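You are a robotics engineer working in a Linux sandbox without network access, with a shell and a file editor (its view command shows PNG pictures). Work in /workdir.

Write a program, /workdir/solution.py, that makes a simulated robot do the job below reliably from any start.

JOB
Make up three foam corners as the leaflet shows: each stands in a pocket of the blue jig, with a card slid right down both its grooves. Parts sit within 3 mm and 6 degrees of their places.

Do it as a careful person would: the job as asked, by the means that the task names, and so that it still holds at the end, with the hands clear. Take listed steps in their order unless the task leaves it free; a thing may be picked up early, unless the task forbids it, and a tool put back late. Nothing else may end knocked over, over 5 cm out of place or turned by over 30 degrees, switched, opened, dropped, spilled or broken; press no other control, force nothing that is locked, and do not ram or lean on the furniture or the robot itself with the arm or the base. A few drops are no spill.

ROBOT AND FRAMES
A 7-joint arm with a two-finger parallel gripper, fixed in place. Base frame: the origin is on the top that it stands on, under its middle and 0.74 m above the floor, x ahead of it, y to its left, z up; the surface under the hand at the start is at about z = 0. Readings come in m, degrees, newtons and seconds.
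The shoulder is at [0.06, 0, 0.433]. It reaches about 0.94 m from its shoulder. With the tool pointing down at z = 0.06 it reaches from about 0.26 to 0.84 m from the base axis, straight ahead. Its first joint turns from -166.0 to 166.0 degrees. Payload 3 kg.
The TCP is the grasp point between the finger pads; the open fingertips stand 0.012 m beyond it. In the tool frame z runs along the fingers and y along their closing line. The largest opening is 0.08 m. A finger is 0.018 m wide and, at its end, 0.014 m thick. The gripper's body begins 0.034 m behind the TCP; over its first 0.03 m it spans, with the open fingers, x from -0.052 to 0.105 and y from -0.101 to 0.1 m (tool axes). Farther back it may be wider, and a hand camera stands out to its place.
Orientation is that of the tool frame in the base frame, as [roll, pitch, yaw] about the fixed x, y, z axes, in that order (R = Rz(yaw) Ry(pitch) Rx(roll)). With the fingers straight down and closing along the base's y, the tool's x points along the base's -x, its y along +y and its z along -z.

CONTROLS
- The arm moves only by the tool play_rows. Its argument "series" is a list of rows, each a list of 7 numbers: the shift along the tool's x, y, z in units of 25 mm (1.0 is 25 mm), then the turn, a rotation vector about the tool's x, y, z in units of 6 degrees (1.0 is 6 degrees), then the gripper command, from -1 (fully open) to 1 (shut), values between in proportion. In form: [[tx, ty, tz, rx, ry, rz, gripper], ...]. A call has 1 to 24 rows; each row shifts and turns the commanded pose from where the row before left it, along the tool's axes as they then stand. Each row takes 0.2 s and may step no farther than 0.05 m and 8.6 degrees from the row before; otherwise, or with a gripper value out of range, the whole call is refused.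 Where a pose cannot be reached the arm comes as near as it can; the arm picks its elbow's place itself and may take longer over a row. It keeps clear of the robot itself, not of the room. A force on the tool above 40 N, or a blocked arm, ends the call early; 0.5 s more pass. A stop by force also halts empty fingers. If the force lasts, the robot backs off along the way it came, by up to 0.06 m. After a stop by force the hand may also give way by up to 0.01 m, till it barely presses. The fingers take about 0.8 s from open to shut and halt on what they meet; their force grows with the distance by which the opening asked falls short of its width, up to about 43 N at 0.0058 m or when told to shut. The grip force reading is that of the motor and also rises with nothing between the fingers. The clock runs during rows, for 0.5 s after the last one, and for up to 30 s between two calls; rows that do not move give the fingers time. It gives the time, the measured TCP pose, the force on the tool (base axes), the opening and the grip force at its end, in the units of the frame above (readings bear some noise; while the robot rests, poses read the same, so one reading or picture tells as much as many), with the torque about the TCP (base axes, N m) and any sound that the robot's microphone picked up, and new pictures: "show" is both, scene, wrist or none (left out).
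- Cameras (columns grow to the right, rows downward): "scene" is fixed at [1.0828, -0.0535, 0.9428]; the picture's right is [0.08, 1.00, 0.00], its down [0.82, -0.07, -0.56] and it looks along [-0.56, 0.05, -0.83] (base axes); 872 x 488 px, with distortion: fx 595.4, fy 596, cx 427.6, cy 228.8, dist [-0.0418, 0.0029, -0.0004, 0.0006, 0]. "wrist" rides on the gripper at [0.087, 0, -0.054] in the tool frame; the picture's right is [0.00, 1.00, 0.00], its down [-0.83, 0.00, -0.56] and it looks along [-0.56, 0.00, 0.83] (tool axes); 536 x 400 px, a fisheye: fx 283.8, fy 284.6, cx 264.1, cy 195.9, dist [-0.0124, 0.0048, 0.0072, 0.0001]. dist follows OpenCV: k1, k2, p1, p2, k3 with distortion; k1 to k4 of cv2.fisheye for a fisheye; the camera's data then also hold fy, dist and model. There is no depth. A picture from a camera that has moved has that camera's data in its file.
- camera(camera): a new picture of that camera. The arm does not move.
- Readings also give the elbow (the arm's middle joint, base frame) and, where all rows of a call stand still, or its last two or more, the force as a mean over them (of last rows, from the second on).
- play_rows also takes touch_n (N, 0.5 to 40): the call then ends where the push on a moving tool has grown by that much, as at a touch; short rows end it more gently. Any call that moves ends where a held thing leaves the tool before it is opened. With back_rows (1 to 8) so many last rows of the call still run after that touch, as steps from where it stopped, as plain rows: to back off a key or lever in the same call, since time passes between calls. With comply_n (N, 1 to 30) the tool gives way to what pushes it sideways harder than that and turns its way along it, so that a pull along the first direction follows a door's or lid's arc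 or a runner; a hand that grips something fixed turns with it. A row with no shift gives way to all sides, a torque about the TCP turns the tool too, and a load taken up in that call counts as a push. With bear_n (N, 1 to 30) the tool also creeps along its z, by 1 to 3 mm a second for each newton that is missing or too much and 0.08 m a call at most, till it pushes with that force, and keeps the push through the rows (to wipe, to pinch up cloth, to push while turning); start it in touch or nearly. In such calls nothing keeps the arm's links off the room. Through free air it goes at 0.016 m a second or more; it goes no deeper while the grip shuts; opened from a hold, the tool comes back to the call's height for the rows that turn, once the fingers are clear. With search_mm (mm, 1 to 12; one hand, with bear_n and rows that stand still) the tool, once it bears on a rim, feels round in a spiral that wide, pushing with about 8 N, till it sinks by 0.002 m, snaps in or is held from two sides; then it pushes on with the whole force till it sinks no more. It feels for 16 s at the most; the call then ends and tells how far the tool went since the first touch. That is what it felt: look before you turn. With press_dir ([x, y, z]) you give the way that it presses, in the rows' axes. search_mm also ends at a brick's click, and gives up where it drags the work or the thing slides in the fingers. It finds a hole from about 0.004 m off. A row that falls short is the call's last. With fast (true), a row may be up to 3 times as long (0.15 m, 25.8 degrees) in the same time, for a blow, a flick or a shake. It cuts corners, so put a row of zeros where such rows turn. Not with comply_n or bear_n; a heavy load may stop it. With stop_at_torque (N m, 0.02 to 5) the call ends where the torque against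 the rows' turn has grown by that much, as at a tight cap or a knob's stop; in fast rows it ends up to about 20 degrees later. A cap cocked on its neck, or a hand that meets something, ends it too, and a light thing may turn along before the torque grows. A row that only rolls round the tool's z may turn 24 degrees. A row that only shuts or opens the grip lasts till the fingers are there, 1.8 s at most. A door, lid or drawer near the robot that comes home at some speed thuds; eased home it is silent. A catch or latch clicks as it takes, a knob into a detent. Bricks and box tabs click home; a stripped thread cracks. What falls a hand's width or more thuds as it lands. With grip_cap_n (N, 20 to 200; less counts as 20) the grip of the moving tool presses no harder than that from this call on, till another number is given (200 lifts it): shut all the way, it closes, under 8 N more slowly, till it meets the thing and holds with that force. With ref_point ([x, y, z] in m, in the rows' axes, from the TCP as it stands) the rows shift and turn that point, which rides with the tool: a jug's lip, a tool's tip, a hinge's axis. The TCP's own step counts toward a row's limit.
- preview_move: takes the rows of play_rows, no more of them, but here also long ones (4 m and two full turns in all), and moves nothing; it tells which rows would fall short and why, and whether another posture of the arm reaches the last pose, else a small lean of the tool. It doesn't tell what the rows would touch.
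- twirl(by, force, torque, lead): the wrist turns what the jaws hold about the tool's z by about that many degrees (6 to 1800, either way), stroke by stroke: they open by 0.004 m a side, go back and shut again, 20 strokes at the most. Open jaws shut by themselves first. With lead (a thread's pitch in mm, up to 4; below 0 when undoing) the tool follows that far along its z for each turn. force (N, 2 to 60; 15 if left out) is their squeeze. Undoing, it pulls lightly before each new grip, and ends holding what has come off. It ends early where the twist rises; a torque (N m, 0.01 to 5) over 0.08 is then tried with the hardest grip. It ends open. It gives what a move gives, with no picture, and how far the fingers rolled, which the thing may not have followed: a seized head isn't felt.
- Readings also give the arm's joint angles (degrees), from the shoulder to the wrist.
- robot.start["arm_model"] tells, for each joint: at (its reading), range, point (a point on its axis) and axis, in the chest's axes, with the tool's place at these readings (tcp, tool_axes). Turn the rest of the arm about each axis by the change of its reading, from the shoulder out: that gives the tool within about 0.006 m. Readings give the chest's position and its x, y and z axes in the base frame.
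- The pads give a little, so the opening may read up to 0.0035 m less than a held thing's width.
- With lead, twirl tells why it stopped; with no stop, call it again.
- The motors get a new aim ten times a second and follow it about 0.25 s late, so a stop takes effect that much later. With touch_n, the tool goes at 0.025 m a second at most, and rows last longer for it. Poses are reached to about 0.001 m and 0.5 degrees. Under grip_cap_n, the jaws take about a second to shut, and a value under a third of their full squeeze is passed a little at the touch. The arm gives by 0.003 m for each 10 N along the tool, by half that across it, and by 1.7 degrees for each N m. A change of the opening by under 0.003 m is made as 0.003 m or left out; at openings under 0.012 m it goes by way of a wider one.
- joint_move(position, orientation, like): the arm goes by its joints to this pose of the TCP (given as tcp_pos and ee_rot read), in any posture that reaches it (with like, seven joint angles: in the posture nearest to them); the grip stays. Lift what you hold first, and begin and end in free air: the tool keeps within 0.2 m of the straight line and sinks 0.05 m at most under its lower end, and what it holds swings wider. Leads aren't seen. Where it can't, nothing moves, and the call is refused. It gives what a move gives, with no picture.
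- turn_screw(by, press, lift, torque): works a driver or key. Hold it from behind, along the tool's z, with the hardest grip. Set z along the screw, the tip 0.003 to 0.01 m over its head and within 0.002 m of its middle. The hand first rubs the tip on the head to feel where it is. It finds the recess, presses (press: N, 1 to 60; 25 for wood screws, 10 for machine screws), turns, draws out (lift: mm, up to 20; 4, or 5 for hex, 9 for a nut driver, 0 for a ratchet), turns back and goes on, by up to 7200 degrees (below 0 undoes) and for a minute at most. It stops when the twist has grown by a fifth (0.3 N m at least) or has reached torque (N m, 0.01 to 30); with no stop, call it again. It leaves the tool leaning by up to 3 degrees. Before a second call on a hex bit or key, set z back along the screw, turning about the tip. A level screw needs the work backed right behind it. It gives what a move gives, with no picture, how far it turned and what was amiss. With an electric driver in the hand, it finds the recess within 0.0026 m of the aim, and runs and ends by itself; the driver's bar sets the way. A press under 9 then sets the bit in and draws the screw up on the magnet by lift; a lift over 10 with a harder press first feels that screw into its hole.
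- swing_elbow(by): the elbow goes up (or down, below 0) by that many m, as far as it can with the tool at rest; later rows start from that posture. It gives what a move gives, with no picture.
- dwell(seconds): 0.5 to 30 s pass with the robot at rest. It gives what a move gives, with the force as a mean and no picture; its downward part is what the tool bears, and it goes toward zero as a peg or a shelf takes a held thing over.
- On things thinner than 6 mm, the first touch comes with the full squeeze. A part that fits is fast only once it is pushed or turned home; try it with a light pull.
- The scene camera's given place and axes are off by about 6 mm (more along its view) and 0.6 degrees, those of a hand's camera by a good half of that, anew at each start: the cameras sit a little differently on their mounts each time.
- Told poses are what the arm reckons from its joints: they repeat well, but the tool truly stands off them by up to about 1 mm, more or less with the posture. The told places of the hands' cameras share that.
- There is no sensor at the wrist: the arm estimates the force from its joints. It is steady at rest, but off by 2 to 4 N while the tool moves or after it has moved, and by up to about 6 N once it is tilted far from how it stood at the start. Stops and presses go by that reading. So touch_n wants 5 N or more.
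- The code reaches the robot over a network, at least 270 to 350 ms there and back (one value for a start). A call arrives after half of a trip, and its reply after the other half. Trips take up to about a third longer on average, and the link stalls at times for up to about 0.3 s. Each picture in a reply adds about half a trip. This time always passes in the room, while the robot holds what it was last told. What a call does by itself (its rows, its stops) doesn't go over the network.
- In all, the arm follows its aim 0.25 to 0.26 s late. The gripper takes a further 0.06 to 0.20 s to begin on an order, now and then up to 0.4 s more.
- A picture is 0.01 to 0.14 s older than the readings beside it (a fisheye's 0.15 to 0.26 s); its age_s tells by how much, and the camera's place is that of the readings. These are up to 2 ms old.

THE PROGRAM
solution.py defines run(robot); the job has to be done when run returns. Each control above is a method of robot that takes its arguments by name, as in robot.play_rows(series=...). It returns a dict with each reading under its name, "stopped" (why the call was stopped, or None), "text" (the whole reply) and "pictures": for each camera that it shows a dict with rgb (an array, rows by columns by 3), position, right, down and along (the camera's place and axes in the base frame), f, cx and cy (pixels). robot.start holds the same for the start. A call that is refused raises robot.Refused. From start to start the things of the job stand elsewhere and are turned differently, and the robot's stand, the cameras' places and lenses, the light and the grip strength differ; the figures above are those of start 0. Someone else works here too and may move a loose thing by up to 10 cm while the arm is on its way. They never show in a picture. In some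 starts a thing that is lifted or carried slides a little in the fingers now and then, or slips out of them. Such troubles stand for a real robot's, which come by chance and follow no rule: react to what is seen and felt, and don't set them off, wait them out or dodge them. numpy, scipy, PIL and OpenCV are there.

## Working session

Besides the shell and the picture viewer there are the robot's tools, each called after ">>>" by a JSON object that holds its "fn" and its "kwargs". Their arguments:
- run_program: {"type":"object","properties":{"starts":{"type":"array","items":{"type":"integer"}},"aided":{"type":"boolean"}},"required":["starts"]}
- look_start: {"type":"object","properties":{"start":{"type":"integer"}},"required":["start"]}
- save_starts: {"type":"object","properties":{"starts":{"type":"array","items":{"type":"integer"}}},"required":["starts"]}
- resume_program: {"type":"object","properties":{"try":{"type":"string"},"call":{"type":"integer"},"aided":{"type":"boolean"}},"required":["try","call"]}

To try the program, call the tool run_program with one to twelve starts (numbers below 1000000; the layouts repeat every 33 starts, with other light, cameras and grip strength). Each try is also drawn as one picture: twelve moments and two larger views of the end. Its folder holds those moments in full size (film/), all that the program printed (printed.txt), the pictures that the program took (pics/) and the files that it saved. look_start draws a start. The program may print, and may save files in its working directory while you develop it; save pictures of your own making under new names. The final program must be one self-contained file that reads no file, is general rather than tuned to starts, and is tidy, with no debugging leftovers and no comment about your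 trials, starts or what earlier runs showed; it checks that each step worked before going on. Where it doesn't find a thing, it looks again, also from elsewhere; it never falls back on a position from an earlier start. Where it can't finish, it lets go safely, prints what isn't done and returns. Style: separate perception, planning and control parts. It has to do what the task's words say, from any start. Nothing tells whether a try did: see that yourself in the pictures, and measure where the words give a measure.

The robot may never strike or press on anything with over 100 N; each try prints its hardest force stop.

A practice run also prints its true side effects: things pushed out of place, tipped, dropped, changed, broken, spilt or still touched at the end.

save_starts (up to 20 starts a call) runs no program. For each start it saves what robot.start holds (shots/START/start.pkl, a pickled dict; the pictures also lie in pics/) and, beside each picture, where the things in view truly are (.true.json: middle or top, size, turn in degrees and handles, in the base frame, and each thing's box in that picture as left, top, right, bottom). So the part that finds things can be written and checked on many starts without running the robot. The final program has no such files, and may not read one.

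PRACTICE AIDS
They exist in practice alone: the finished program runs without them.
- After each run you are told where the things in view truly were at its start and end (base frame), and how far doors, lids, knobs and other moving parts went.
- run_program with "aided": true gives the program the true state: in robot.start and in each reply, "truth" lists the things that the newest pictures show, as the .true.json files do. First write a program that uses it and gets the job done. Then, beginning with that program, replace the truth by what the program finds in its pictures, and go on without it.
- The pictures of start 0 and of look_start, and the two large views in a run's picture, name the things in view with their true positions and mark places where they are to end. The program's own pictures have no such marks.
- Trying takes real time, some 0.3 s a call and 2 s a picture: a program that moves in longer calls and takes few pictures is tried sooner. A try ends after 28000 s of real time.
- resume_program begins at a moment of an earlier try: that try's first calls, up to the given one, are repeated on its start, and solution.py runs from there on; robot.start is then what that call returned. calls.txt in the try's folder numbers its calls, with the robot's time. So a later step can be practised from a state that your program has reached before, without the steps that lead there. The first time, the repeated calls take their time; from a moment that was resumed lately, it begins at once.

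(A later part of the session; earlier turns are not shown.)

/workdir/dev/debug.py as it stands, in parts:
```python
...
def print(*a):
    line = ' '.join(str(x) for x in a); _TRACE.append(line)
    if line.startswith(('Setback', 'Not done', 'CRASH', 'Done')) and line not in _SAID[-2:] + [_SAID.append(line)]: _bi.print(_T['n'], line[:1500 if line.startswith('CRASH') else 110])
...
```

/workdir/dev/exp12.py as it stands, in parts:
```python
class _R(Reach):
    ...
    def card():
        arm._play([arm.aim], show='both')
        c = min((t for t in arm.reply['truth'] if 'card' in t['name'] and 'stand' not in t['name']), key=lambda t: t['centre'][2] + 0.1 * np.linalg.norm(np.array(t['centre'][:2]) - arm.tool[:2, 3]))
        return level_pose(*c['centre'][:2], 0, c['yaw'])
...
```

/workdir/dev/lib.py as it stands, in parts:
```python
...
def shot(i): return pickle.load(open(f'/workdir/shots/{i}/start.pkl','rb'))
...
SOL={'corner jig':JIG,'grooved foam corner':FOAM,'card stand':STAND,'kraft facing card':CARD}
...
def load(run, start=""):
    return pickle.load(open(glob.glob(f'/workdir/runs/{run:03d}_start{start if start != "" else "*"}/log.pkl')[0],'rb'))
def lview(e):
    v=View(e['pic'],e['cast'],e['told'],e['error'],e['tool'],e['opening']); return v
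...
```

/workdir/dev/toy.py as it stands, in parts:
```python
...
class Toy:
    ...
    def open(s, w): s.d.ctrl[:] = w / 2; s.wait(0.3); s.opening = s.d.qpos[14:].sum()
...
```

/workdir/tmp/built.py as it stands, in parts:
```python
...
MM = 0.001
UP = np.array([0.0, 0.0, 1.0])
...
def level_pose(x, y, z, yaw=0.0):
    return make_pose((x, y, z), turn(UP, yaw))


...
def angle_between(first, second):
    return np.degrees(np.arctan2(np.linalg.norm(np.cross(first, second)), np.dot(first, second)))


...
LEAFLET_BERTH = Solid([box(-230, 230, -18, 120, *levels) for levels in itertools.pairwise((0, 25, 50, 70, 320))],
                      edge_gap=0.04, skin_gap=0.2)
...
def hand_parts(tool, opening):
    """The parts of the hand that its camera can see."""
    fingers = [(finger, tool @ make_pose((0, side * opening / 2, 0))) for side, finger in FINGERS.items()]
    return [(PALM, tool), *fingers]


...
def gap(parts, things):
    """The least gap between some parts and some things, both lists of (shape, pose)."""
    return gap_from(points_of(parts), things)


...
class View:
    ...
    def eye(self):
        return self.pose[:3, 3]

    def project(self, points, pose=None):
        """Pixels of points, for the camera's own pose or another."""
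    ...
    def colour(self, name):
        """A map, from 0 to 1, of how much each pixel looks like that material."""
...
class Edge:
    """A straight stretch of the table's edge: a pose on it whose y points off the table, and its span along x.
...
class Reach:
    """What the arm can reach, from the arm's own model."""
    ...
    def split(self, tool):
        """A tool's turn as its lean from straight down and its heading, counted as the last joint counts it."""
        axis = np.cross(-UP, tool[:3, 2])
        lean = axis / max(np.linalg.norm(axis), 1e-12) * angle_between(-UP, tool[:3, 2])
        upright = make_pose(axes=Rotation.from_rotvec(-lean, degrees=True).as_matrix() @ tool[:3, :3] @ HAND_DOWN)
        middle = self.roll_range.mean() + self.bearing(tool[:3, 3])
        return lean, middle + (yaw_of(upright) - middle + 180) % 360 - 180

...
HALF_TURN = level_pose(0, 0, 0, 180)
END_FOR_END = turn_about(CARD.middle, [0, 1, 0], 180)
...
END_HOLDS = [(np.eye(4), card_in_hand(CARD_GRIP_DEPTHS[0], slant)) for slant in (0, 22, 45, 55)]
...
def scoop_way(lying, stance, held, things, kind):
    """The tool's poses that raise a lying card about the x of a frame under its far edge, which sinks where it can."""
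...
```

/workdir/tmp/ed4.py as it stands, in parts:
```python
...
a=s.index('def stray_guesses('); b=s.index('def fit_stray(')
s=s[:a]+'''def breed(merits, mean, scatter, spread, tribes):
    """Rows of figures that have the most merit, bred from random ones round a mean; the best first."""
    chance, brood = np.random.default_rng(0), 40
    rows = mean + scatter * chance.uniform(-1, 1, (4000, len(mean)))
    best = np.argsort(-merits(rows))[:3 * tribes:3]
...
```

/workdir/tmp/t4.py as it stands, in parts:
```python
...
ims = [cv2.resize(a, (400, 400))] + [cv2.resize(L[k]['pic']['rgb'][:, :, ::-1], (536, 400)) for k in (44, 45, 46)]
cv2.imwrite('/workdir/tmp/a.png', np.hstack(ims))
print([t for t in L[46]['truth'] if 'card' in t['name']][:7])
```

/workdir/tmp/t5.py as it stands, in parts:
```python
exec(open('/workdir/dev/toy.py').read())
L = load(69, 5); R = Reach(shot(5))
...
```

```bash
cd /workdir && cat src/f_scout.py
```

```text
# ======================================================================================
# Tracking
# ======================================================================================

STRAY_VIEW_HEIGHT = {CARD: 0.21, FOAM: 0.27}
PLACE_TOLERANCE, TURN_TOLERANCE, HEIGHT_TOLERANCE = 2.0 * MM, 3.5, 2.5 * MM  # a little tighter than the job's


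class World:
    """What is known of where the things are."""

    def __init__(self):
        self.jig = self.stand = self.stand_home = self.edge = None
        self.obstacles = []  # things that only have to be kept clear of
        self.loose = []  # poses of the corners that stand ready
        self.vacated = []  # poses from which corners were taken
        self.seated = {}  # the pose of the corner in each filled pocket
        self.stocked = set(range(len(SLOTS)))  # slots that hold a card
        self.awkward = []  # slots, once for each time that a card couldn't be stood upright in them
        self.faced = set()  # pairs (pocket, groove) that hold a card
        self.cleared = set()  # pockets whose corners have been set aside for a while
        self.rested = []  # poses at which corners were put down, each with the grooves that hold a card
        self.strays = []  # fallen parts that have been found
        self.lost_at = {FOAM: [], CARD: []}  # where such parts were last known to be

    def things(self, *but):
        """The known things as (shape, pose), without those at the given poses."""
        things = [(JIG, self.jig), (STAND, self.stand)]
        for foam in self.standing():
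            things += [(FOAM, foam)] + [(CARD, foam @ GROOVES[groove]) for groove in self.lining(foam)]
        things += self.strays + self.obstacles
        things += [] if self.stand is None else cards_in(self.stand, self.stocked)
        return [(solid, pose) for solid, pose in things if pose is not None and all(pose is not b for b in but)]

    def about(self, foam):
        """The known things without a corner and the cards in its grooves."""
        return [(solid, pose) for solid, pose in self.things(foam)
                if solid is not CARD or all(apart(pose, foam @ groove)[0] > 0.02 for groove in GROOVES)]

    def apart_from_stand(self):
        """The known things without the stand and the cards."""
        return [thing for thing in self.things(self.stand) if thing[0] is not CARD]

    def jig_load(self):
        return [(FOAM, POCKETS[pocket]) for pocket in self.seated]

    def empty_slots(self):
        return set(range(len(SLOTS))) - self.stocked

    def astray(self, solid):
        """How many cards or corners are neither in the jig nor ready to be picked up."""
        if solid is CARD:
            return len(SLOTS) - len(self.stocked) - sum(len(self.lining(foam)) for foam in self.standing())
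        return len(POCKETS) - len(self.standing())

    def standing(self):
        return [*self.loose, *self.seated.values()]

    def lining(self, foam):
        """The grooves of a standing corner that hold a card."""
        return ([groove for pocket, groove in self.faced if self.seated[pocket] is foam]
                or next((grooves for pose, grooves in self.rested[::-1] if apart(pose, foam)[0] < 0.02), []))

    def lying(self, solid):
        return [pose for other, pose in self.strays if other is solid]

    def missing(self, solid):
        """Whether such a part is astray and hasn't been found."""
        return self.astray(solid) > len(self.lying(solid))

    def note(self, solid, pose):
        """Remember where a card or corner lies that is in neither the jig nor the stand."""
        if solid is FOAM and tilt_of(pose) < STANDING:
            self.loose.append(pose)
        else:
            self.strays.append((solid, pose))
            self.lost_at[solid].append(pose)

    def forget(self, pose):
        self.loose = [other for other in self.loose if other is not pose]
        self.strays = [stray for stray in self.strays if stray[1] is not pose]

    def lose(self, solid, pose, shift=0.0):
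        """Note that a card or corner isn't where it was taken to be, and has to be looked for round there."""
        self.forget(pose)
        self.lost_at[solid].append(shifted(pose, shift))

    def places_to_search(self, solid):
        """Places that lie well apart: where such a thing was lost, the latest first, and then the landmarks."""
        places = []
        for place in [*self.lost_at[solid][::-1], self.stand, *self.seated.values(), *self.landmarks()]:
            if all(np.linalg.norm((place - other)[:2, 3]) > 0.12 for other in places):
                places.append(place)
        return places

    def faced_at(self, pocket):
        return {pair for pair in self.faced if pair[0] == pocket}

    def seat(self, pocket):
        return self.jig @ POCKETS[pocket]

    def blocks(self, card, pockets):
        """Whether a card lies where a corner is to be lowered into one of these pockets."""
        ways_in = [(FOAM, shifted(self.seat(pocket), rise * UP)) for pocket in pockets if pocket not in self.seated
                   for rise in (0, 0.015, 0.03)]
        return gap([(CARD, card)], ways_in) < MM

    def unseat(self, pocket):
        """Note that a pocket is empty again; gives the pose of the corner that stood in it."""
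        self.faced -= self.faced_at(pocket)
        return self.seated.pop(pocket)

    def take_corner(self, foam):
        """Note that a corner has been taken from its place, in the jig or not; gives its grooves that hold a card."""
        lining = self.lining(foam)
        for pocket in [pocket for pocket, pose in self.seated.items() if pose is foam]:
            self.unseat(pocket)
            self.cleared.add(pocket)
        self.forget(foam)
        return lining

    def landmarks(self):
        return [pose for pose in (self.jig, self.stand, *self.loose, *self.vacated) if pose is not None]


class Scout:
    """Moves the hand's camera about to find the things, and notes them in the world."""

    def __init__(self, arm, reach, eyes, world):
        self.arm, self.reach, self.eyes, self.world = arm, reach, eyes, world

    def look_at(self, pose, swing=0, height=SEARCH_HEIGHT, slope=60):
        """A view of a place, along the line from the robot turned by the swing."""
        heading = self.reach.bearing(pose[:3, 3]) + swing
        tool = viewpoint(self.reach, self.eyes.mount, pose[:3, 3], heading, height, slope)
        if height < SEARCH_HEIGHT and gap(whole_hand(tool, self.arm.opening), self.world.obstacles) < 0:
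            return self.look_at(pose, swing, SEARCH_HEIGHT, slope)
        self.arm.travel(tool, height)
        return self.eyes.wrist()

    def overviews(self):
        """Views of the whole table from both cameras, with the arm at one place after another."""
        known = self.world.landmarks() or [self.arm.tool]
        middle = np.mean([self.reach.bearing(pose[:3, 3]) for pose in known])
        for bearing, radius in ((0, 0.6), (35, 0.45), (-35, 0.65), (0, 0.8)):
            place = make_pose(self.reach.shoulder * [1, 1, 0] + turn(UP, middle + bearing)[:, 0] * radius)
            yield self.look_at(place, height=0.42)
            yield self.eyes.scene()

    def seek(self, find, hints, name):
        """Look at each hint, then at whatever the views from elsewhere suggest, till the thing shows clearly."""
        suggested = (pose for view in self.overviews() for pose, merit in find(view, WORKSPACE)[:2] if merit > POSSIBLE)
        tried = []
        for hint in itertools.chain(hints, suggested):
            looks = sum(apart(hint, other)[0] < 0.05 for other in tried)
            if looks < 3 and self.reach.radius(hint) < 1.0:
                tried.append(hint)
                view = self.look_at(hint, (0, 70, -70)[looks])
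                clear = [pose for pose, merit in find(view, around(hint, 0.25))
                         if merit > (LIKELY if looks == 2 else SURE)]
                if clear:
                    return clear, view
        raise Trouble(f"{name} is nowhere to be seen")

    def survey(self):
        """Find the jig, learn from it how the hand's camera sits, and find the stand and the corners."""
        first = self.eyes.scene()
        self.arm.move(at_height(self.arm.aim, max(self.arm.aim[2, 3], SEARCH_HEIGHT)))
        (rough, *_), view = self.seek(self.jigs, [pose for pose, _ in self.jigs(first, WORKSPACE)[:1]], "the jig")
        self.mark_leaflet(itertools.chain([first, view], self.overviews()), rough)
        views, sightings = [], []
        for swing, height in ((-60, 0.26), (20, 0.19), (100, 0.26), (170, 0.19), (-20, 0.26), (60, 0.19)):
            if len(views) < 4:
                axes = turn(UP, self.reach.bearing(rough[:3, 3]) + swing) @ HAND_DOWN
                self.arm.travel(self.reach.kept_out(make_pose([*rough[:2, 3], height], axes)))
                view = self.eyes.wrist()
                for jig, merit in self.jigs(view, around(rough, 0.25))[:1]:
                    if merit > SURE and all(apart(jig, other)[0] < 0.025 for other in sightings[-1:]):
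                        views, sightings = views + [view], sightings + [jig]
                    elif merit > SURE:
                        views, sightings, rough = [view], [jig], jig
        if len(views) < 3:
            raise Trouble("the jig doesn't show from enough sides")
        self.world.jig = self.eyes.calibrate(views, sightings)
        self.world.loose = [pose for pose, merit in self.corners(first, WORKSPACE) if merit > SURE][:len(POCKETS)]
        view = self.find_stand([pose for pose, merit in self.stands(first, WORKSPACE)[:1] if merit > POSSIBLE])
        self.world.stand_home = self.world.stand
        away = away_from_robot(self.reach, self.world.stand)
        self.find_edge(view, make_pose(self.world.stand[:3, 3], np.c_[np.cross(away, UP), away, UP]))

    def mark_leaflet(self, views, jig):
        """Note the leaflet as an obstacle, from the first view that shows it."""
        for view in views:
            leaflet, merit = find_leaflet(view, jig)
            if merit > SURE:
                self.world.obstacles[:] = [(LEAFLET_BERTH, leaflet)]
                return

    def find_edge(self, view, start):
        """Find the table's edge along the y of a pose on the table."""
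        for swing in (0, 60, -60, None):
            edge = table_edge(view, start, self.world.things())
            if edge is not None:
                self.world.edge = edge
                return
            if swing is not None:
                view = self.look_at(start @ make_pose((0, 0.15, 0)), swing)
        raise Trouble("the table's edge doesn't show")

    def jigs(self, view, area):
        return find_things(view, JIGS, area, tries=6 if area is WORKSPACE else 2, load=self.world.jig_load())

    def stands(self, view, area):
        cards = cards_in(np.eye(4), self.world.stocked)
        return find_things(view, STANDS, area, self.world.apart_from_stand(), load=cards)

    def corners(self, view, area):
        return find_things(view, FOAMS, area, self.world.things(*self.world.loose), 16 if area is WORKSPACE else 10)

    def find_stand(self, hints):
        """Find the stand, turned so that its slots keep their numbers; gives the view that shows it."""
        found, view = self.seek(self.stands, hints, "the card stand")
        before, stand = self.world.stand, levelled(found[0])
        if before is not None and apart(before, stand)[1] > 90:
            stand = stand @ level_pose(0, 0, 0, 180)
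        self.world.stand = stand
        return view

    def find_jig(self):
        """Find the jig anew, and let the corners in it follow."""
        world = self.world
        jig = levelled(self.seek(self.jigs, [world.jig], "the jig")[0][0])
        world.seated = {pocket: jig @ inverse(world.jig) @ foam for pocket, foam in world.seated.items()}
        world.jig = jig

    def standing_corners(self):
        """Find loose corners that stand upright; gives those just seen, the fullest and then the nearest first."""
        world = self.world
        try:
            found, _ = self.seek(self.corners, sorted(world.loose, key=self.reach.radius), "a loose corner")
        except Trouble:
            for foam in world.loose:
                world.lose(FOAM, foam)
            return []
        unseen = [pose for pose in world.loose if all(apart(pose, other)[0] > 0.12 for other in found)]
        world.loose = (found + unseen)[:len(POCKETS) - len(world.seated)]
        return sorted(found[:len(world.loose)], key=lambda foam: self.reach.radius(foam) - len(world.lining(foam)))

    def find_corners(self):
        """Find loose corners one after another: one that was lost, those that stand, then any that lie elsewhere."""
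        world = self.world
        for place in world.lost_at[FOAM][-1:]:
            if world.astray(FOAM) and (foam := self.find_astray(FOAM, place)) is not None:
                yield foam
        if world.loose or world.missing(FOAM):
            yield from self.standing_corners()
        for place in world.places_to_search(FOAM):
            likely = world.missing(FOAM) or any(apart(place, foam)[0] < 0.12 for foam in world.lying(FOAM))
            if likely and (foam := self.find_astray(FOAM, place)) is not None:
                yield foam

    def review(self, views, place):
        """Check the stand and the loose parts near a place where something fell; forget parts that aren't there."""
        world = self.world
        if apart(place, world.stand)[0] < 0.2:
            sightings = (self.confirm(view, STAND, world.stand, doubts(4, 0.5, 0.1, 3)) for view in views)
            if (stand := next((pose for pose in sightings if pose is not None), None)) is None:
                self.find_stand([world.stand])
            else:
                world.stand = stand
        for solid, pose in [(FOAM, foam) for foam in world.loose] + world.strays:
            if apart(place, pose)[0] < 0.2:
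                world.forget(pose)
                seen, merit, _ = fit_stray(views, solid, pose, world.things())
                if merit > LIKELY:
                    world.note(solid, seen)

    def find_astray(self, solid, place):
        """Look round a place, from more and more sides, for a stray card or corner; None if none shows."""
        world, views = self.world, []
        place = level_pose(*transform(place, solid.middle)[:2], 0.02)
        nearness = 0.03 if world.missing(solid) else 0.25
        known = [(np.linalg.norm((transform(pose, solid.middle) - place[:3, 3])[:2]), pose)
                 for pose in world.lying(solid)]
        for distance, pose in sorted(known, key=lambda pair: pair[0])[:1]:
            if distance < nearness:
                world.forget(pose)
        for swing in (0, 80, -80, 160, -130, 40):
            views.append(self.look_at(place, swing, STRAY_VIEW_HEIGHT[solid]))
            if len(views) == 3:
                self.review(views, place)
            if len(views) >= 3:
                pose, merit = find_stray(views, solid, around(place, 0.2), world.things())
                if merit > (CERTAIN if solid is FOAM else SURE):
                    break
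                if merit > POSSIBLE:
                    place = level_pose(*transform(pose, solid.middle)[:2], 0.02)
        if merit < LIKELY:
            return None
        world.note(solid, pose)
        world.edge = world.edge.extended(views, pose, world.things())
        return pose

    def confirm(self, view, solid, pose, doubt, held=(), least=LIKELY):
        """The pose of a known thing as a view shows it; None if it isn't there."""
        others, guess = [*self.world.things(pose), *held], pose if solid is FOAM else levelled(pose)
        stages = [(doubt, slide_ranges(2 * doubt[0] / MM, 4)), (doubt * [3, 3, 1, 1, 1, 3], slide_ranges(24, 11, 2.2))]
        pose, merit = locate_by_stages(view, solid, guess, stages, CLEAR, others)
        return pose if merit > least else None

    def inspect(self, pocket):
        """Look into a seated corner; gives its offset from its place and how far each card in it stands proud."""
        world = self.world
        foam = world.seated[pocket]
        facing = yaw_of(foam) + 135 - self.reach.bearing(foam[:3, 3])
        for aside in (0, 25, -25):
            view = self.look_at(shifted(foam, 0.05 * UP), facing + aside, TRAVEL_HEIGHT, 50)
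            jig = self.confirm(view, JIG, world.jig, doubts(3, 1, 0.2, 1), least=POSSIBLE)
            if jig is None:
                self.find_jig()
                raise Trouble("the jig wasn't where it had been")
            world.jig, seat = jig, jig @ POCKETS[pocket]
            foam = world.seated[pocket] = seat @ levelled(inverse(seat) @ foam)
            seen = self.confirm(view, FOAM, foam, doubts(3, 0.2, 0.1, 3))
            if seen is None:
                continue
            offset = step_between(seat, seen)
            prouds = {groove: card_stands_proud(view, seen, groove) if groove_shows(view, seen, groove)
                      else 0.0 if (pocket, groove) in world.faced else None for groove in range(len(GROOVES))}
            faced = {(pocket, groove) for groove, proud in prouds.items()
                     if proud is not None and (abs(proud) < HEIGHT_TOLERANCE or (pocket, groove) in world.faced)}
            if np.abs(offset[:2]).max() < 7 * MM and (faced == world.faced_at(pocket) or aside < 0):
                world.seated[pocket], world.faced = seen, world.faced - world.faced_at(pocket) | faced
                return offset, {groove: prouds[groove] for _, groove in faced}
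        world.lose(FOAM, world.unseat(pocket))
        raise Trouble("the corner doesn't stand in its pocket")
```

```bash
cd /workdir && sed -n '/^def fit_held_card/,/^def groove_shows/p' src/*.py | head -60; cat src/c_stray.py; sed -n '/^# ---- Cards/,/^def plan_stand_shift/p' src/d_plan.py | head -80
```

```text
def fit_held_card(view, card):
    """A held card's pose, shifted so that its corners lie where the picture shows them; None if it doesn't show."""
    tip, heel = card_tip(view, card), card_heel(view, card)
    if tip is None:
        return None

    def misses(shift, heel):
        shown = view.project(transform(card, np.array([CARD_TIP, CARD_HEEL]) + shift * MM))
        sliding = [shift[2], 2.5] if heel is None else [shift[2] / 6, shown[1, 1] - heel[1]]
        return np.r_[(shown[0] - tip) / 0.4, shift[:2] / [1.5, 3], sliding]

    fits = [least_squares(misses, np.zeros(3), args=[pixel]) for pixel in (None, heel)]
    return card @ make_pose(min(fits, key=lambda fit: fit.cost).x * MM)


def groove_shows(view, foam, groove):

# ---- Parts that have fallen, and the leaflet -----------------------------------------

CARD_FACE = np.array(list(itertools.product(np.linspace(-22, 22, 7), [0], np.linspace(-37.5, 37.5, 11)))) * MM
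FOAM_FRAME = 0.96 * (FOAM.edge_points - FOAM.middle)[np.abs(FOAM.edge_points[:, :2]).max(axis=1) > 44 * MM][::5]

# The ways in which a corner can come to rest, and the turns after which it looks much as before.
FOAM_STANCES = [np.eye(3), turn(APEX, 180), *(turn(np.cross(way, UP), 90) for way in (APEX, *WALL_WAYS))]
FOAM_LOOKALIKES = [*(turn_about(FOAM.middle, way, 180) for way in (APEX, *WALL_WAYS)),
                   *(turn_about(FOAM.middle, UP, angle) for angle in (90, -90)),
                   *(turn_about(APEX_FOOT, unit(UP + WALL_WAYS.sum(axis=0)), angle) for angle in (120, -120))]


def stray_evidence(view, solid, things):
    """A map: 1 where a card's or corner's colour shows that no known one explains, 0 where one could hide, else -1.

    The floor is as pale as foam, so it tells nothing of a corner.
    """
    def covered(parts):
        cover = np.zeros(view.image.shape[:2], np.uint8)
        for part, pose in parts:
            pixels = view.project(transform(pose, part.edge_points))
            cv2.fillConvexPoly(cover, cv2.convexHull(np.round(pixels).astype(np.int32)), 1)
        return cv2.dilate(cover, np.ones((5, 5), np.uint8)) > 0

    colour = view.colour("kraft" if solid is CARD else "pale")
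    colour = cv2.morphologyEx(colour, cv2.MORPH_OPEN, np.ones((5, 5), np.uint8))
    hiding = view.hand + tall(things)
    hidden, alike = covered(hiding), covered([thing for thing in hiding if (thing[0] is CARD) == (solid is CARD)])
    evidence = np.where(hidden, colour, 2 * colour - 1) * ~alike
    if solid is FOAM and len(outline := table_outline(view)):
        evidence *= cv2.fillPoly(np.zeros(evidence.shape, np.uint8), [np.int32(view.project(outline))], 1)
    return cv2.GaussianBlur(np.float32(evidence), (0, 0), 1.5)


def stray_hints(views, maps, area, size, count=3):
    """Places within an area where the views agree on evidence of a thing of some size, the likeliest first."""
    cell = 6 * MM
    grid = np.stack(np.meshgrid(*(np.arange(*span, cell) for span in [*area.T, (MM, 0.14)]), indexing="ij"), axis=-1)
    votes = 0
    for view, evidence in zip(views, maps):
        vote = evidence_at(view, evidence, grid.reshape(len(grid), -1, 3))
        votes = votes + np.minimum(vote, 3 * vote).reshape(grid.shape[:3])
    mass, hints = gaussian_filter(np.maximum(votes - len(views) / 3, 0), size / 4 / cell, mode="constant"), []
    mass *= np.exp(-(np.linalg.norm(grid[..., :2] - area.mean(axis=0), axis=-1) / 0.2) ** 2)
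    while len(hints) < count and mass.max() > 0.01:
        hints.append(grid[np.unravel_index(mass.argmax(), mass.shape)])
        mass[np.linalg.norm((grid - hints[-1])[..., :2], axis=-1) < size] = 0
    return hints


def breed(merits, mean, scatter, spread, tribes):
    """Rows of figures that have the most merit, bred from random ones round a mean; the best first."""
    chance, brood = np.random.default_rng(0), 40
    rows = mean + scatter * chance.uniform(-1, 1, (4000, len(mean)))
    best = np.argsort(-merits(rows))[:3 * tribes:3]
    for scale in np.geomspace(1, 0.04, 22):
        changes = chance.normal(0, scale, (tribes, brood, len(mean))) * spread
        changes[:, 0] = 0
        rows = (rows[best, None] + changes).reshape(-1, len(mean))
        scores = merits(rows)
        best = scores.reshape(tribes, brood).argmax(axis=1) + brood * np.arange(tribes)
    return rows[best[np.argsort(-scores[best])]]


def distinct(poses):
    return [pose for i, pose in enumerate(poses) if all(apart(pose, other)[1] > 5 for other in poses[:i])]


def evidence_at(view, evidence, points):
    pixels = view.project(points)
    return view.sample(evidence, pixels) * view.frames(pixels)


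def stray_guesses(views, maps, solid, hint, tribes, stance=None):
    """Poses near a hint, turned anyhow or lying in a stance, that cover the most evidence; the best first."""
    def merits(rows):
        middles, axes = rows[:, :3], Rotation.from_rotvec(rows[:, 3:], degrees=True).as_matrix() @ lying[:3, :3]
        points = middles[:, None] + (CARD_FACE if solid is CARD else FOAM_FRAME) @ axes.transpose(0, 2, 1)
        total = 10 * np.minimum(points[..., 2].min(axis=1), 0)
        for view, evidence in zip(views, maps):
            weight = 1.0
            if solid is CARD:
                weight = np.abs(np.sum(unit(view.eye - middles) * axes[..., 1], axis=1))
                weight *= (np.linalg.norm(view.eye - hint) / np.linalg.norm(view.eye - middles, axis=1)) ** 2
            total += weight * evidence_at(view, evidence, points).mean(axis=1)
        return total

    lying = make_pose(axes=np.eye(3) if stance is None else stance) @ make_pose(-solid.middle)
    if stance is None:
        rows = breed(merits, np.r_[hint, 0, 0, 0], doubts(15, 15, 160, 160), doubts(8, 8, 22, 22), tribes)
    else:
        mean = np.r_[hint[:2], 4 * MM - lowest(solid, lying), 0, 0, 0]
        rows = breed(merits, mean, doubts(40, 3, 0, 180), doubts(8, 0, 0, 22), tribes)
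    return distinct([step_pose(row) @ lying for row in rows])


def fit_stray(views, solid, guess, things):
    """A thing's pose near a guess, its likeness there, and the weight of the edges that bear it out."""
    spans = (8, 6, 4, 3, 2) if solid is FOAM else (4, 3, 2, 2)
    pose = fit_edges(views, solid, guess, doubts(5, 5, 6, 6), things, spans)[0]
    edges, counts = np.array([edge_support(view, solid, pose, things) for view in views]).T
    colours, areas = np.array([colour_support(view, solid, pose, things) for view in views]).T
    merit = edges @ counts / (counts.sum() + 10) * ramp(colours @ areas / (areas.sum() + 10), 0.3, 0.7)
    return pose, merit, (merit - 0.5) * (counts.sum() if merit > 0.5 else 1)


def find_stray(views, solid, area, things):
    """The pose and the likeness of a card or corner that lies anyhow within an area and is none of the known things."""
    maps, fits = [stray_evidence(view, solid, things) for view in views], [(None, 0.0, -1.0)]
    size, tribes = (0.09, 30) if solid is FOAM else (0.06, 12)
    stances, lookalikes = (FOAM_STANCES, FOAM_LOOKALIKES) if solid is FOAM else ([], [])
    for hint in stray_hints(views, maps, area, size):
        guesses = stray_guesses(views, maps, solid, hint, tribes)[:tribes // 3]
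        guesses += [guess for stance in stances for guess in stray_guesses(views, maps, solid, hint, 6, stance)[:3]]
        near = [fit_stray(views, solid, guess, things) for guess in guesses]
        best = max(near, key=lambda fit: fit[2])[0]
        near += [fit_stray(views, solid, best @ change, things) for change in lookalikes]
        fits += [fit for fit in near if lowest(solid, fit[0]) > -8 * MM]
        if max(fit[1] for fit in fits) > 0.72:
            break
    return max(fits, key=lambda fit: fit[2])[:2]


def find_leaflet(view, jig):
    """The pose and the likeness of the leaflet, which leans back near the jig and faces it."""
    def merits(rows):
        axes = Rotation.from_rotvec(rows[:, 2:] * UP, degrees=True).as_matrix() @ LEAFLET_LEAN
        feet = rows[:, None] * [1, 1, 0]
        inside, outside = (feet + points @ axes.transpose(0, 2, 1) for points in rims)
        within, beyond = (evidence_at(view, evidence, points).mean(axis=1) for points in (inside, outside))
        on_table = evidence_at(view, view.colour("table"), outside[:, rims[1][:, 2] < 0]).mean(axis=1)
        facing = np.einsum("ni,ni->n", axes[..., 1], unit(feet[:, 0] - jig[:3, 3])) > 0.5
        return facing * (2 * within - beyond + on_table)

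    face = LEAFLET.edge_points[LEAFLET.edge_points[:, 1] == 0][::5]
    rims = [LEAFLET.middle + (face - LEAFLET.middle) * scale for scale in (0.9, 1.1)]
    evidence = cv2.GaussianBlur(2 * view.colour("pale") - 1, (0, 0), 2.5)
    rows = breed(merits, np.r_[jig[:2, 3], 0], [0.5, 0.5, 180], [0.04, 0.04, 12], 60)
    guesses = distinct([level_pose(x, y, 0, yaw) @ make_pose(axes=LEAFLET_LEAN) for x, y, yaw in rows])
    fits = [locate(view, LEAFLET, guess, doubts(12, 12, 1, 2), (), slide_ranges(18, 5, 3)) for guess in guesses[:6]]
    return max(fits, key=lambda fit: fit[1])

# ---- Cards and their stand -----------------------------------------------------------

CARD_GRIP_DEPTHS = 8 * MM, 5 * MM, 2 * MM
RAIL_GRIP = 22 * MM


def away_from_robot(reach, stand):
    """The level direction across the stand's slots that leads away from the robot."""
    across = stand[:3, 1] * [1, 1, 0]
    return across * np.sign(across @ (stand[:3, 3] - reach.shoulder))


def plan_card_order(reach, stand, slots, jig, strays):
    """Slots in the order to use them: those clear of stray things first, the outer line first, the jig's side first."""
    def rank(slot):
        card = stand @ SLOTS[slot]
        parts = [(CARD, card), *hand_parts(card @ inverse(card_in_hand(CARD_GRIP_DEPTHS[0])), CARD_OPENING)]
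        return gap(parts, strays) < MM, -round(SLOTS[slot][:3, 3] @ away, 3), apart(card, jig)[0]

    away = stand[:3, :3].T @ away_from_robot(reach, stand)
    return sorted(slots, key=rank)


def plan_stand_shift(reach, stand, slots, edge, things, stray_cards):
```

```bash
cd /workdir && sed -n '/def colour(/,/^    def /p' src/b_view.py; grep -n "kraft" src/*.py | head; grep -n "def load\|def view_of\|def V(" -A8 dev/lib.py dev/toy.py dev/rd.py | head -50
```

```text
    def colour(self, name):
        """A map, from 0 to 1, of how much each pixel looks like that material."""
        if self._colours is None:
            red, green, blue = np.moveaxis(np.log(self.image + 4) - self.cast, -1, 0)
            warmth, greenness = red - blue, green - red
            wood = ramp(warmth, 0.1, 0.22) * ramp(-greenness, -0.05, 0.0)
            beyond_wood = warmth - np.interp(green, np.log([80, 135, 210]), [0.68, 0.6, 0.46]).astype(np.float32)
            white = (ramp(-np.abs(warmth + 0.04), -0.28, -0.18) * ramp(-greenness, -0.13, -0.07)
                     * ramp(green, np.log(30), np.log(55)))
            short_of_wood = np.interp(green, np.log([110, 155, 185, 210]), [0.32, 0.25, 0.19, 0.11]) - warmth
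            pale = ramp(short_of_wood, -0.03, 0.03) * ramp(-greenness, -0.1, -0.05) * ramp(warmth, -0.45, -0.3)
            self._colours = {"white": white, "pale": pale.astype(np.float32), "wood": wood,
                             "kraft": wood * ramp(beyond_wood, -0.05, 0.05),
                             "dull kraft": wood * ramp(warmth, 0.15, 0.45),
                             "blue": ramp(blue - green, 0.12, 0.24) * ramp(-warmth, 0.25, 0.4),
                             "table": ramp(greenness, 0.06, 0.11) * ramp(green - blue, -0.08, -0.02)}
        return self._colours[name]

    def edge_maps(self):
src/a_head.py:280:CARD = Solid([box(-25.5, 25.5, -1, 1, 0, 82)], ["kraft"])
src/b_view.py:100:                             "kraft": wood * ramp(beyond_wood, -0.05, 0.05),
src/b_view.py:101:                             "dull kraft": wood * ramp(warmth, 0.15, 0.45),
src/c_find.py:81:    """From 0 to 1: how much kraft shows where the cards of a stand would be."""
src/c_find.py:270:    kraft = np.median(view.sample(view.colour("dull kraft"), pixels) * view.frames(pixels), axis=0) > 0.5
src/c_find.py:271:    if kraft[:15].mean() < 0.6:
src/c_find.py:273:    return heights[8 + np.convolve(kraft[8:], np.ones(3))[2:].argmin()] - MM / 2 - CARD_HEIGHT
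src/c_stray.py:26:    colour = view.colour("kraft" if solid is CARD else "pale")
dev/lib.py:21:def load(run, start=""):
dev/lib.py-22-    return pickle.load(open(glob.glob(f'/workdir/runs/{run:03d}_start{start if start != "" else "*"}/log.pkl')[0],'rb'))
dev/lib.py-23-def lview(e):
dev/lib.py-24-    v=View(e['pic'],e['cast'],e['told'],e['error'],e['tool'],e['opening']); return v
dev/lib.py-25-def lfits(e): return [(SOL[f['name']],f['pose']) for f in e['fits']]
```

```bash
cd /workdir && cat > tmp/t6.py <<'E'
exec(open('/workdir/dev/toy.py').read())
L = load(69, 12)
ims = []
for k in (155, 156, 157, 158, 159, 160):
    v = lview(L[k]); im = np.clip(v.image, 0, 255).astype(np.uint8)[:, :, ::-1].copy()
    c = v.project(np.array([[0.098, 0.463, 0.047]]))[0].astype(int)
    cut = lambda a: cv2.resize(a[max(c[1]-70,0):c[1]+70, c[0]-70:c[0]+70], (280, 280))
    ims.append(np.vstack([cut(im), cut(cv2.cvtColor(np.uint8(255 * v.colour('kraft')), cv2.COLOR_GRAY2BGR))]))
    print(v.cast, v.image[c[1], c[0]], np.log(v.image[c[1], c[0]] + 4) - v.cast)
cv2.imwrite('/workdir/tmp/a.png', np.hstack(ims))
E
python3 tmp/t6.py
```

```text
[ 0.02  0.   -0.03] [84.55 57.98 25.21] [4.46 4.13 3.4 ]
[ 0.02  0.   -0.03] [84.56 59.4  32.86] [4.46 4.15 3.63]
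[ 0.02  0.   -0.03] [98.89 72.04 41.66] [4.61 4.33 3.85]
[ 0.02  0.   -0.03] [92.43 69.02 38.4 ] [4.55 4.29 3.77]
[ 0.02  0.   -0.03] [112.73  82.42  45.87] [4.74 4.46 3.94]
[ 0.02  0.   -0.03] [81.7  57.32 25.55] [4.43 4.12 3.41]
```

View /workdir/tmp/a.png

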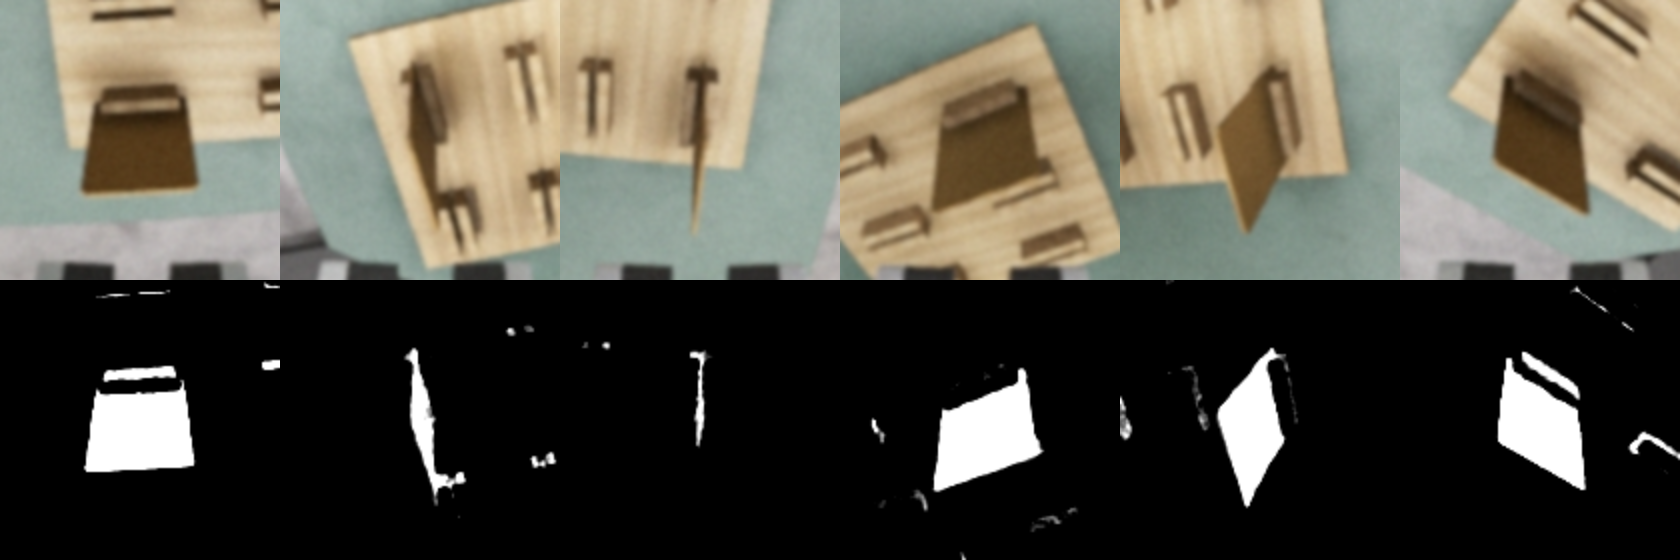

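```bash
cd /workdir && cat > tmp/t7.py <<'E'
exec(open('/workdir/dev/toy.py').read())
rows = []
for name in 'ij':
  for r in pickle.load(open(f'/workdir/tmp/toy_{name}.pkl', 'rb')):
    es = [e for e in r['log'] if e[0] == 'scoop']; ls = [l.split() for l in r['said'].split('\n') if l.startswith('SCOOP')]
    if len(es) != len(ls): continue
    for e, l in zip(es, ls):
        card, (way, op) = e[1], e[2]
        if abs(card[2, 1]) < 0.5: continue
        roll = np.degrees(np.arcsin(abs(way[-1][2, 0]))); ax = way[-1][:3, 1] * np.sign(way[-1][2, 1] + 1e-9)
        padslope = angle_between(ax, UP)
        rows.append((int(l[1]), l[4], roll, padslope, l[5] == 'OK'))
import collections
T = collections.defaultdict(lambda: [0, 0])
for op, kind, roll, ps, ok in rows: T[(op, kind, int(min(roll, 29) // 10 * 10), int(min(ps, 84) // 15 * 15))][not ok] += 1
for k in sorted(T): print(k, T[k])
E
python3 tmp/t7.py
```

```text
(28, 'end', 0, 15) [9, 0]
(28, 'end', 0, 30) [20, 2]
(28, 'end', 0, 45) [16, 2]
(28, 'end', 0, 60) [16, 2]
(28, 'end', 10, 45) [2, 0]
(28, 'end', 10, 60) [1, 0]
(28, 'end', 20, 45) [2, 0]
(28, 'end', 20, 60) [2, 1]
(28, 'side', 0, 15) [2, 0]
(28, 'side', 0, 30) [24, 1]
(28, 'side', 0, 45) [15, 3]
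(28, 'side', 0, 60) [6, 4]
(28, 'side', 0, 75) [10, 0]
(28, 'side', 10, 45) [2, 0]
(28, 'side', 10, 75) [0, 1]
(28, 'side', 20, 60) [2, 2]
(28, 'side', 20, 75) [0, 2]
(40, 'end', 0, 45) [17, 2]
(40, 'end', 0, 60) [26, 11]
(40, 'end', 0, 75) [8, 4]
(40, 'end', 10, 60) [5, 2]
(40, 'end', 10, 75) [2, 1]
(40, 'end', 20, 60) [3, 2]
(40, 'end', 20, 75) [3, 1]
(40, 'side', 0, 30) [1, 0]
(40, 'side', 0, 45) [2, 1]
(40, 'side', 0, 60) [6, 3]
(40, 'side', 0, 75) [2, 1]
(40, 'side', 10, 60) [3, 3]
(40, 'side', 10, 75) [0, 7]
(40, 'side', 20, 45) [2, 0]
(40, 'side', 20, 60) [4, 8]
(40, 'side', 20, 75) [2, 0]
```

```bash
cd /workdir && cat > tmp/t8.py <<'E'
exec(open('/workdir/dev/toy.py').read())
for run, st, k in ((69, 5, 46), (68, 149, 123)):
  L = load(run, st); R = Reach(shot(st % 33))
  card, futile, ed, things = L[k]['plan']
  edge = Edge.__new__(Edge); edge.__dict__.update(ed); things = [(SOL.get(n, LEAFLET_BERTH), p) for n, p in things]
  frame = max((card, card @ END_FOR_END), key=lambda f: f[2, 2]); lying = frame if frame[2, 1] > 0 else frame @ HALF_TURN
  for aside in (-13, 0, 13):
    for lead in (11, 15, 17):
        out = []
        for rise in (40, 45, 52, 60, 68):
            way = scoop_way(lying, np.eye(4), END_HOLDS[0][1] @ level_pose(aside * MM, 0, 0), things, (0.04, lead * MM, rise))
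            gs = [gap(hand_parts(w, 0.04), things) * 1e3 for w in way]
            out.append('%d: %.1f@%d' % (rise, min(gs), np.argmin(gs)))
        print(st, aside, lead, ' | '.join(out))
E
python3 tmp/t8.py; grep -n "def card_in_hand" -A6 src/*.py
```

```text
5 -13 11 40: -5.1@2 | 45: -4.7@2 | 52: -3.9@2 | 60: -2.8@2 | 68: -5.6@3
5 -13 15 40: -2.7@2 | 45: -1.6@2 | 52: -0.5@2 | 60: 0.9@2 | 68: -4.6@3
5 -13 17 40: -3.0@1 | 45: -0.0@2 | 52: 1.2@2 | 60: 2.7@2 | 68: -4.0@3
5 0 11 40: -4.2@2 | 45: -3.7@2 | 52: -3.0@2 | 60: -1.8@2 | 68: -5.6@3
5 0 15 40: -1.3@2 | 45: -1.1@2 | 52: -1.6@2 | 60: -1.0@2 | 68: -4.5@3
5 0 17 40: -1.5@2 | 45: -1.4@2 | 52: -0.8@2 | 60: -0.2@2 | 68: -4.0@3
5 13 11 40: -3.2@2 | 45: -3.4@2 | 52: -3.4@2 | 60: -3.1@2 | 68: -2.8@2
5 13 15 40: -2.3@2 | 45: -2.0@2 | 52: -2.2@1 | 60: -2.2@2 | 68: -2.7@2
5 13 17 40: -1.4@2 | 45: -1.2@2 | 52: -0.9@2 | 60: -1.1@2 | 68: -2.0@3
149 -13 11 40: -2.4@2 | 45: -2.7@2 | 52: -2.7@2 | 60: -1.8@2 | 68: -1.8@2
149 -13 15 40: -2.8@2 | 45: -2.2@2 | 52: -1.1@2 | 60: 0.1@2 | 68: 1.5@2
149 -13 17 40: -1.2@2 | 45: -0.5@2 | 52: 0.6@2 | 60: 2.0@2 | 68: 3.4@2
149 0 11 40: -3.4@2 | 45: -3.5@2 | 52: -2.7@2 | 60: -2.2@2 | 68: -2.8@2
149 0 15 40: -2.1@2 | 45: -1.6@2 | 52: -0.7@2 | 60: 0.4@2 | 68: 1.1@2
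149 0 17 40: -0.5@2 | 45: 0.1@2 | 52: 0.8@2 | 60: 1.6@2 | 68: 2.5@2
149 13 11 40: -3.4@2 | 45: -3.4@2 | 52: -3.1@2 | 60: -3.3@2 | 68: -3.3@2
149 13 15 40: -1.1@2 | 45: -0.8@2 | 52: -0.6@2 | 60: 0.2@2 | 68: 0.1@2
149 13 17 40: 0.5@2 | 45: 0.9@2 | 52: 1.1@2 | 60: 1.3@2 | 68: 1.7@2
src/d_plan.py:373:def card_in_hand(depth, slant=0):
src/d_plan.py-374-    """A card in the tool's frame, its x towards the camera, pinched so far below its top, or aslant at a corner."""
src/d_plan.py-375-    axes = turn([0, 1, 0], -slant) @ np.diag([1.0, -1.0, -1.0])
src/d_plan.py-376-    return inverse(make_pose((-17 * MM * min(slant / 45, 1), 0, CARD_HEIGHT - depth), axes))
src/d_plan.py-377-
src/d_plan.py-378-
src/d_plan.py-379-def plan_card_grasp(reach, card, things):
```

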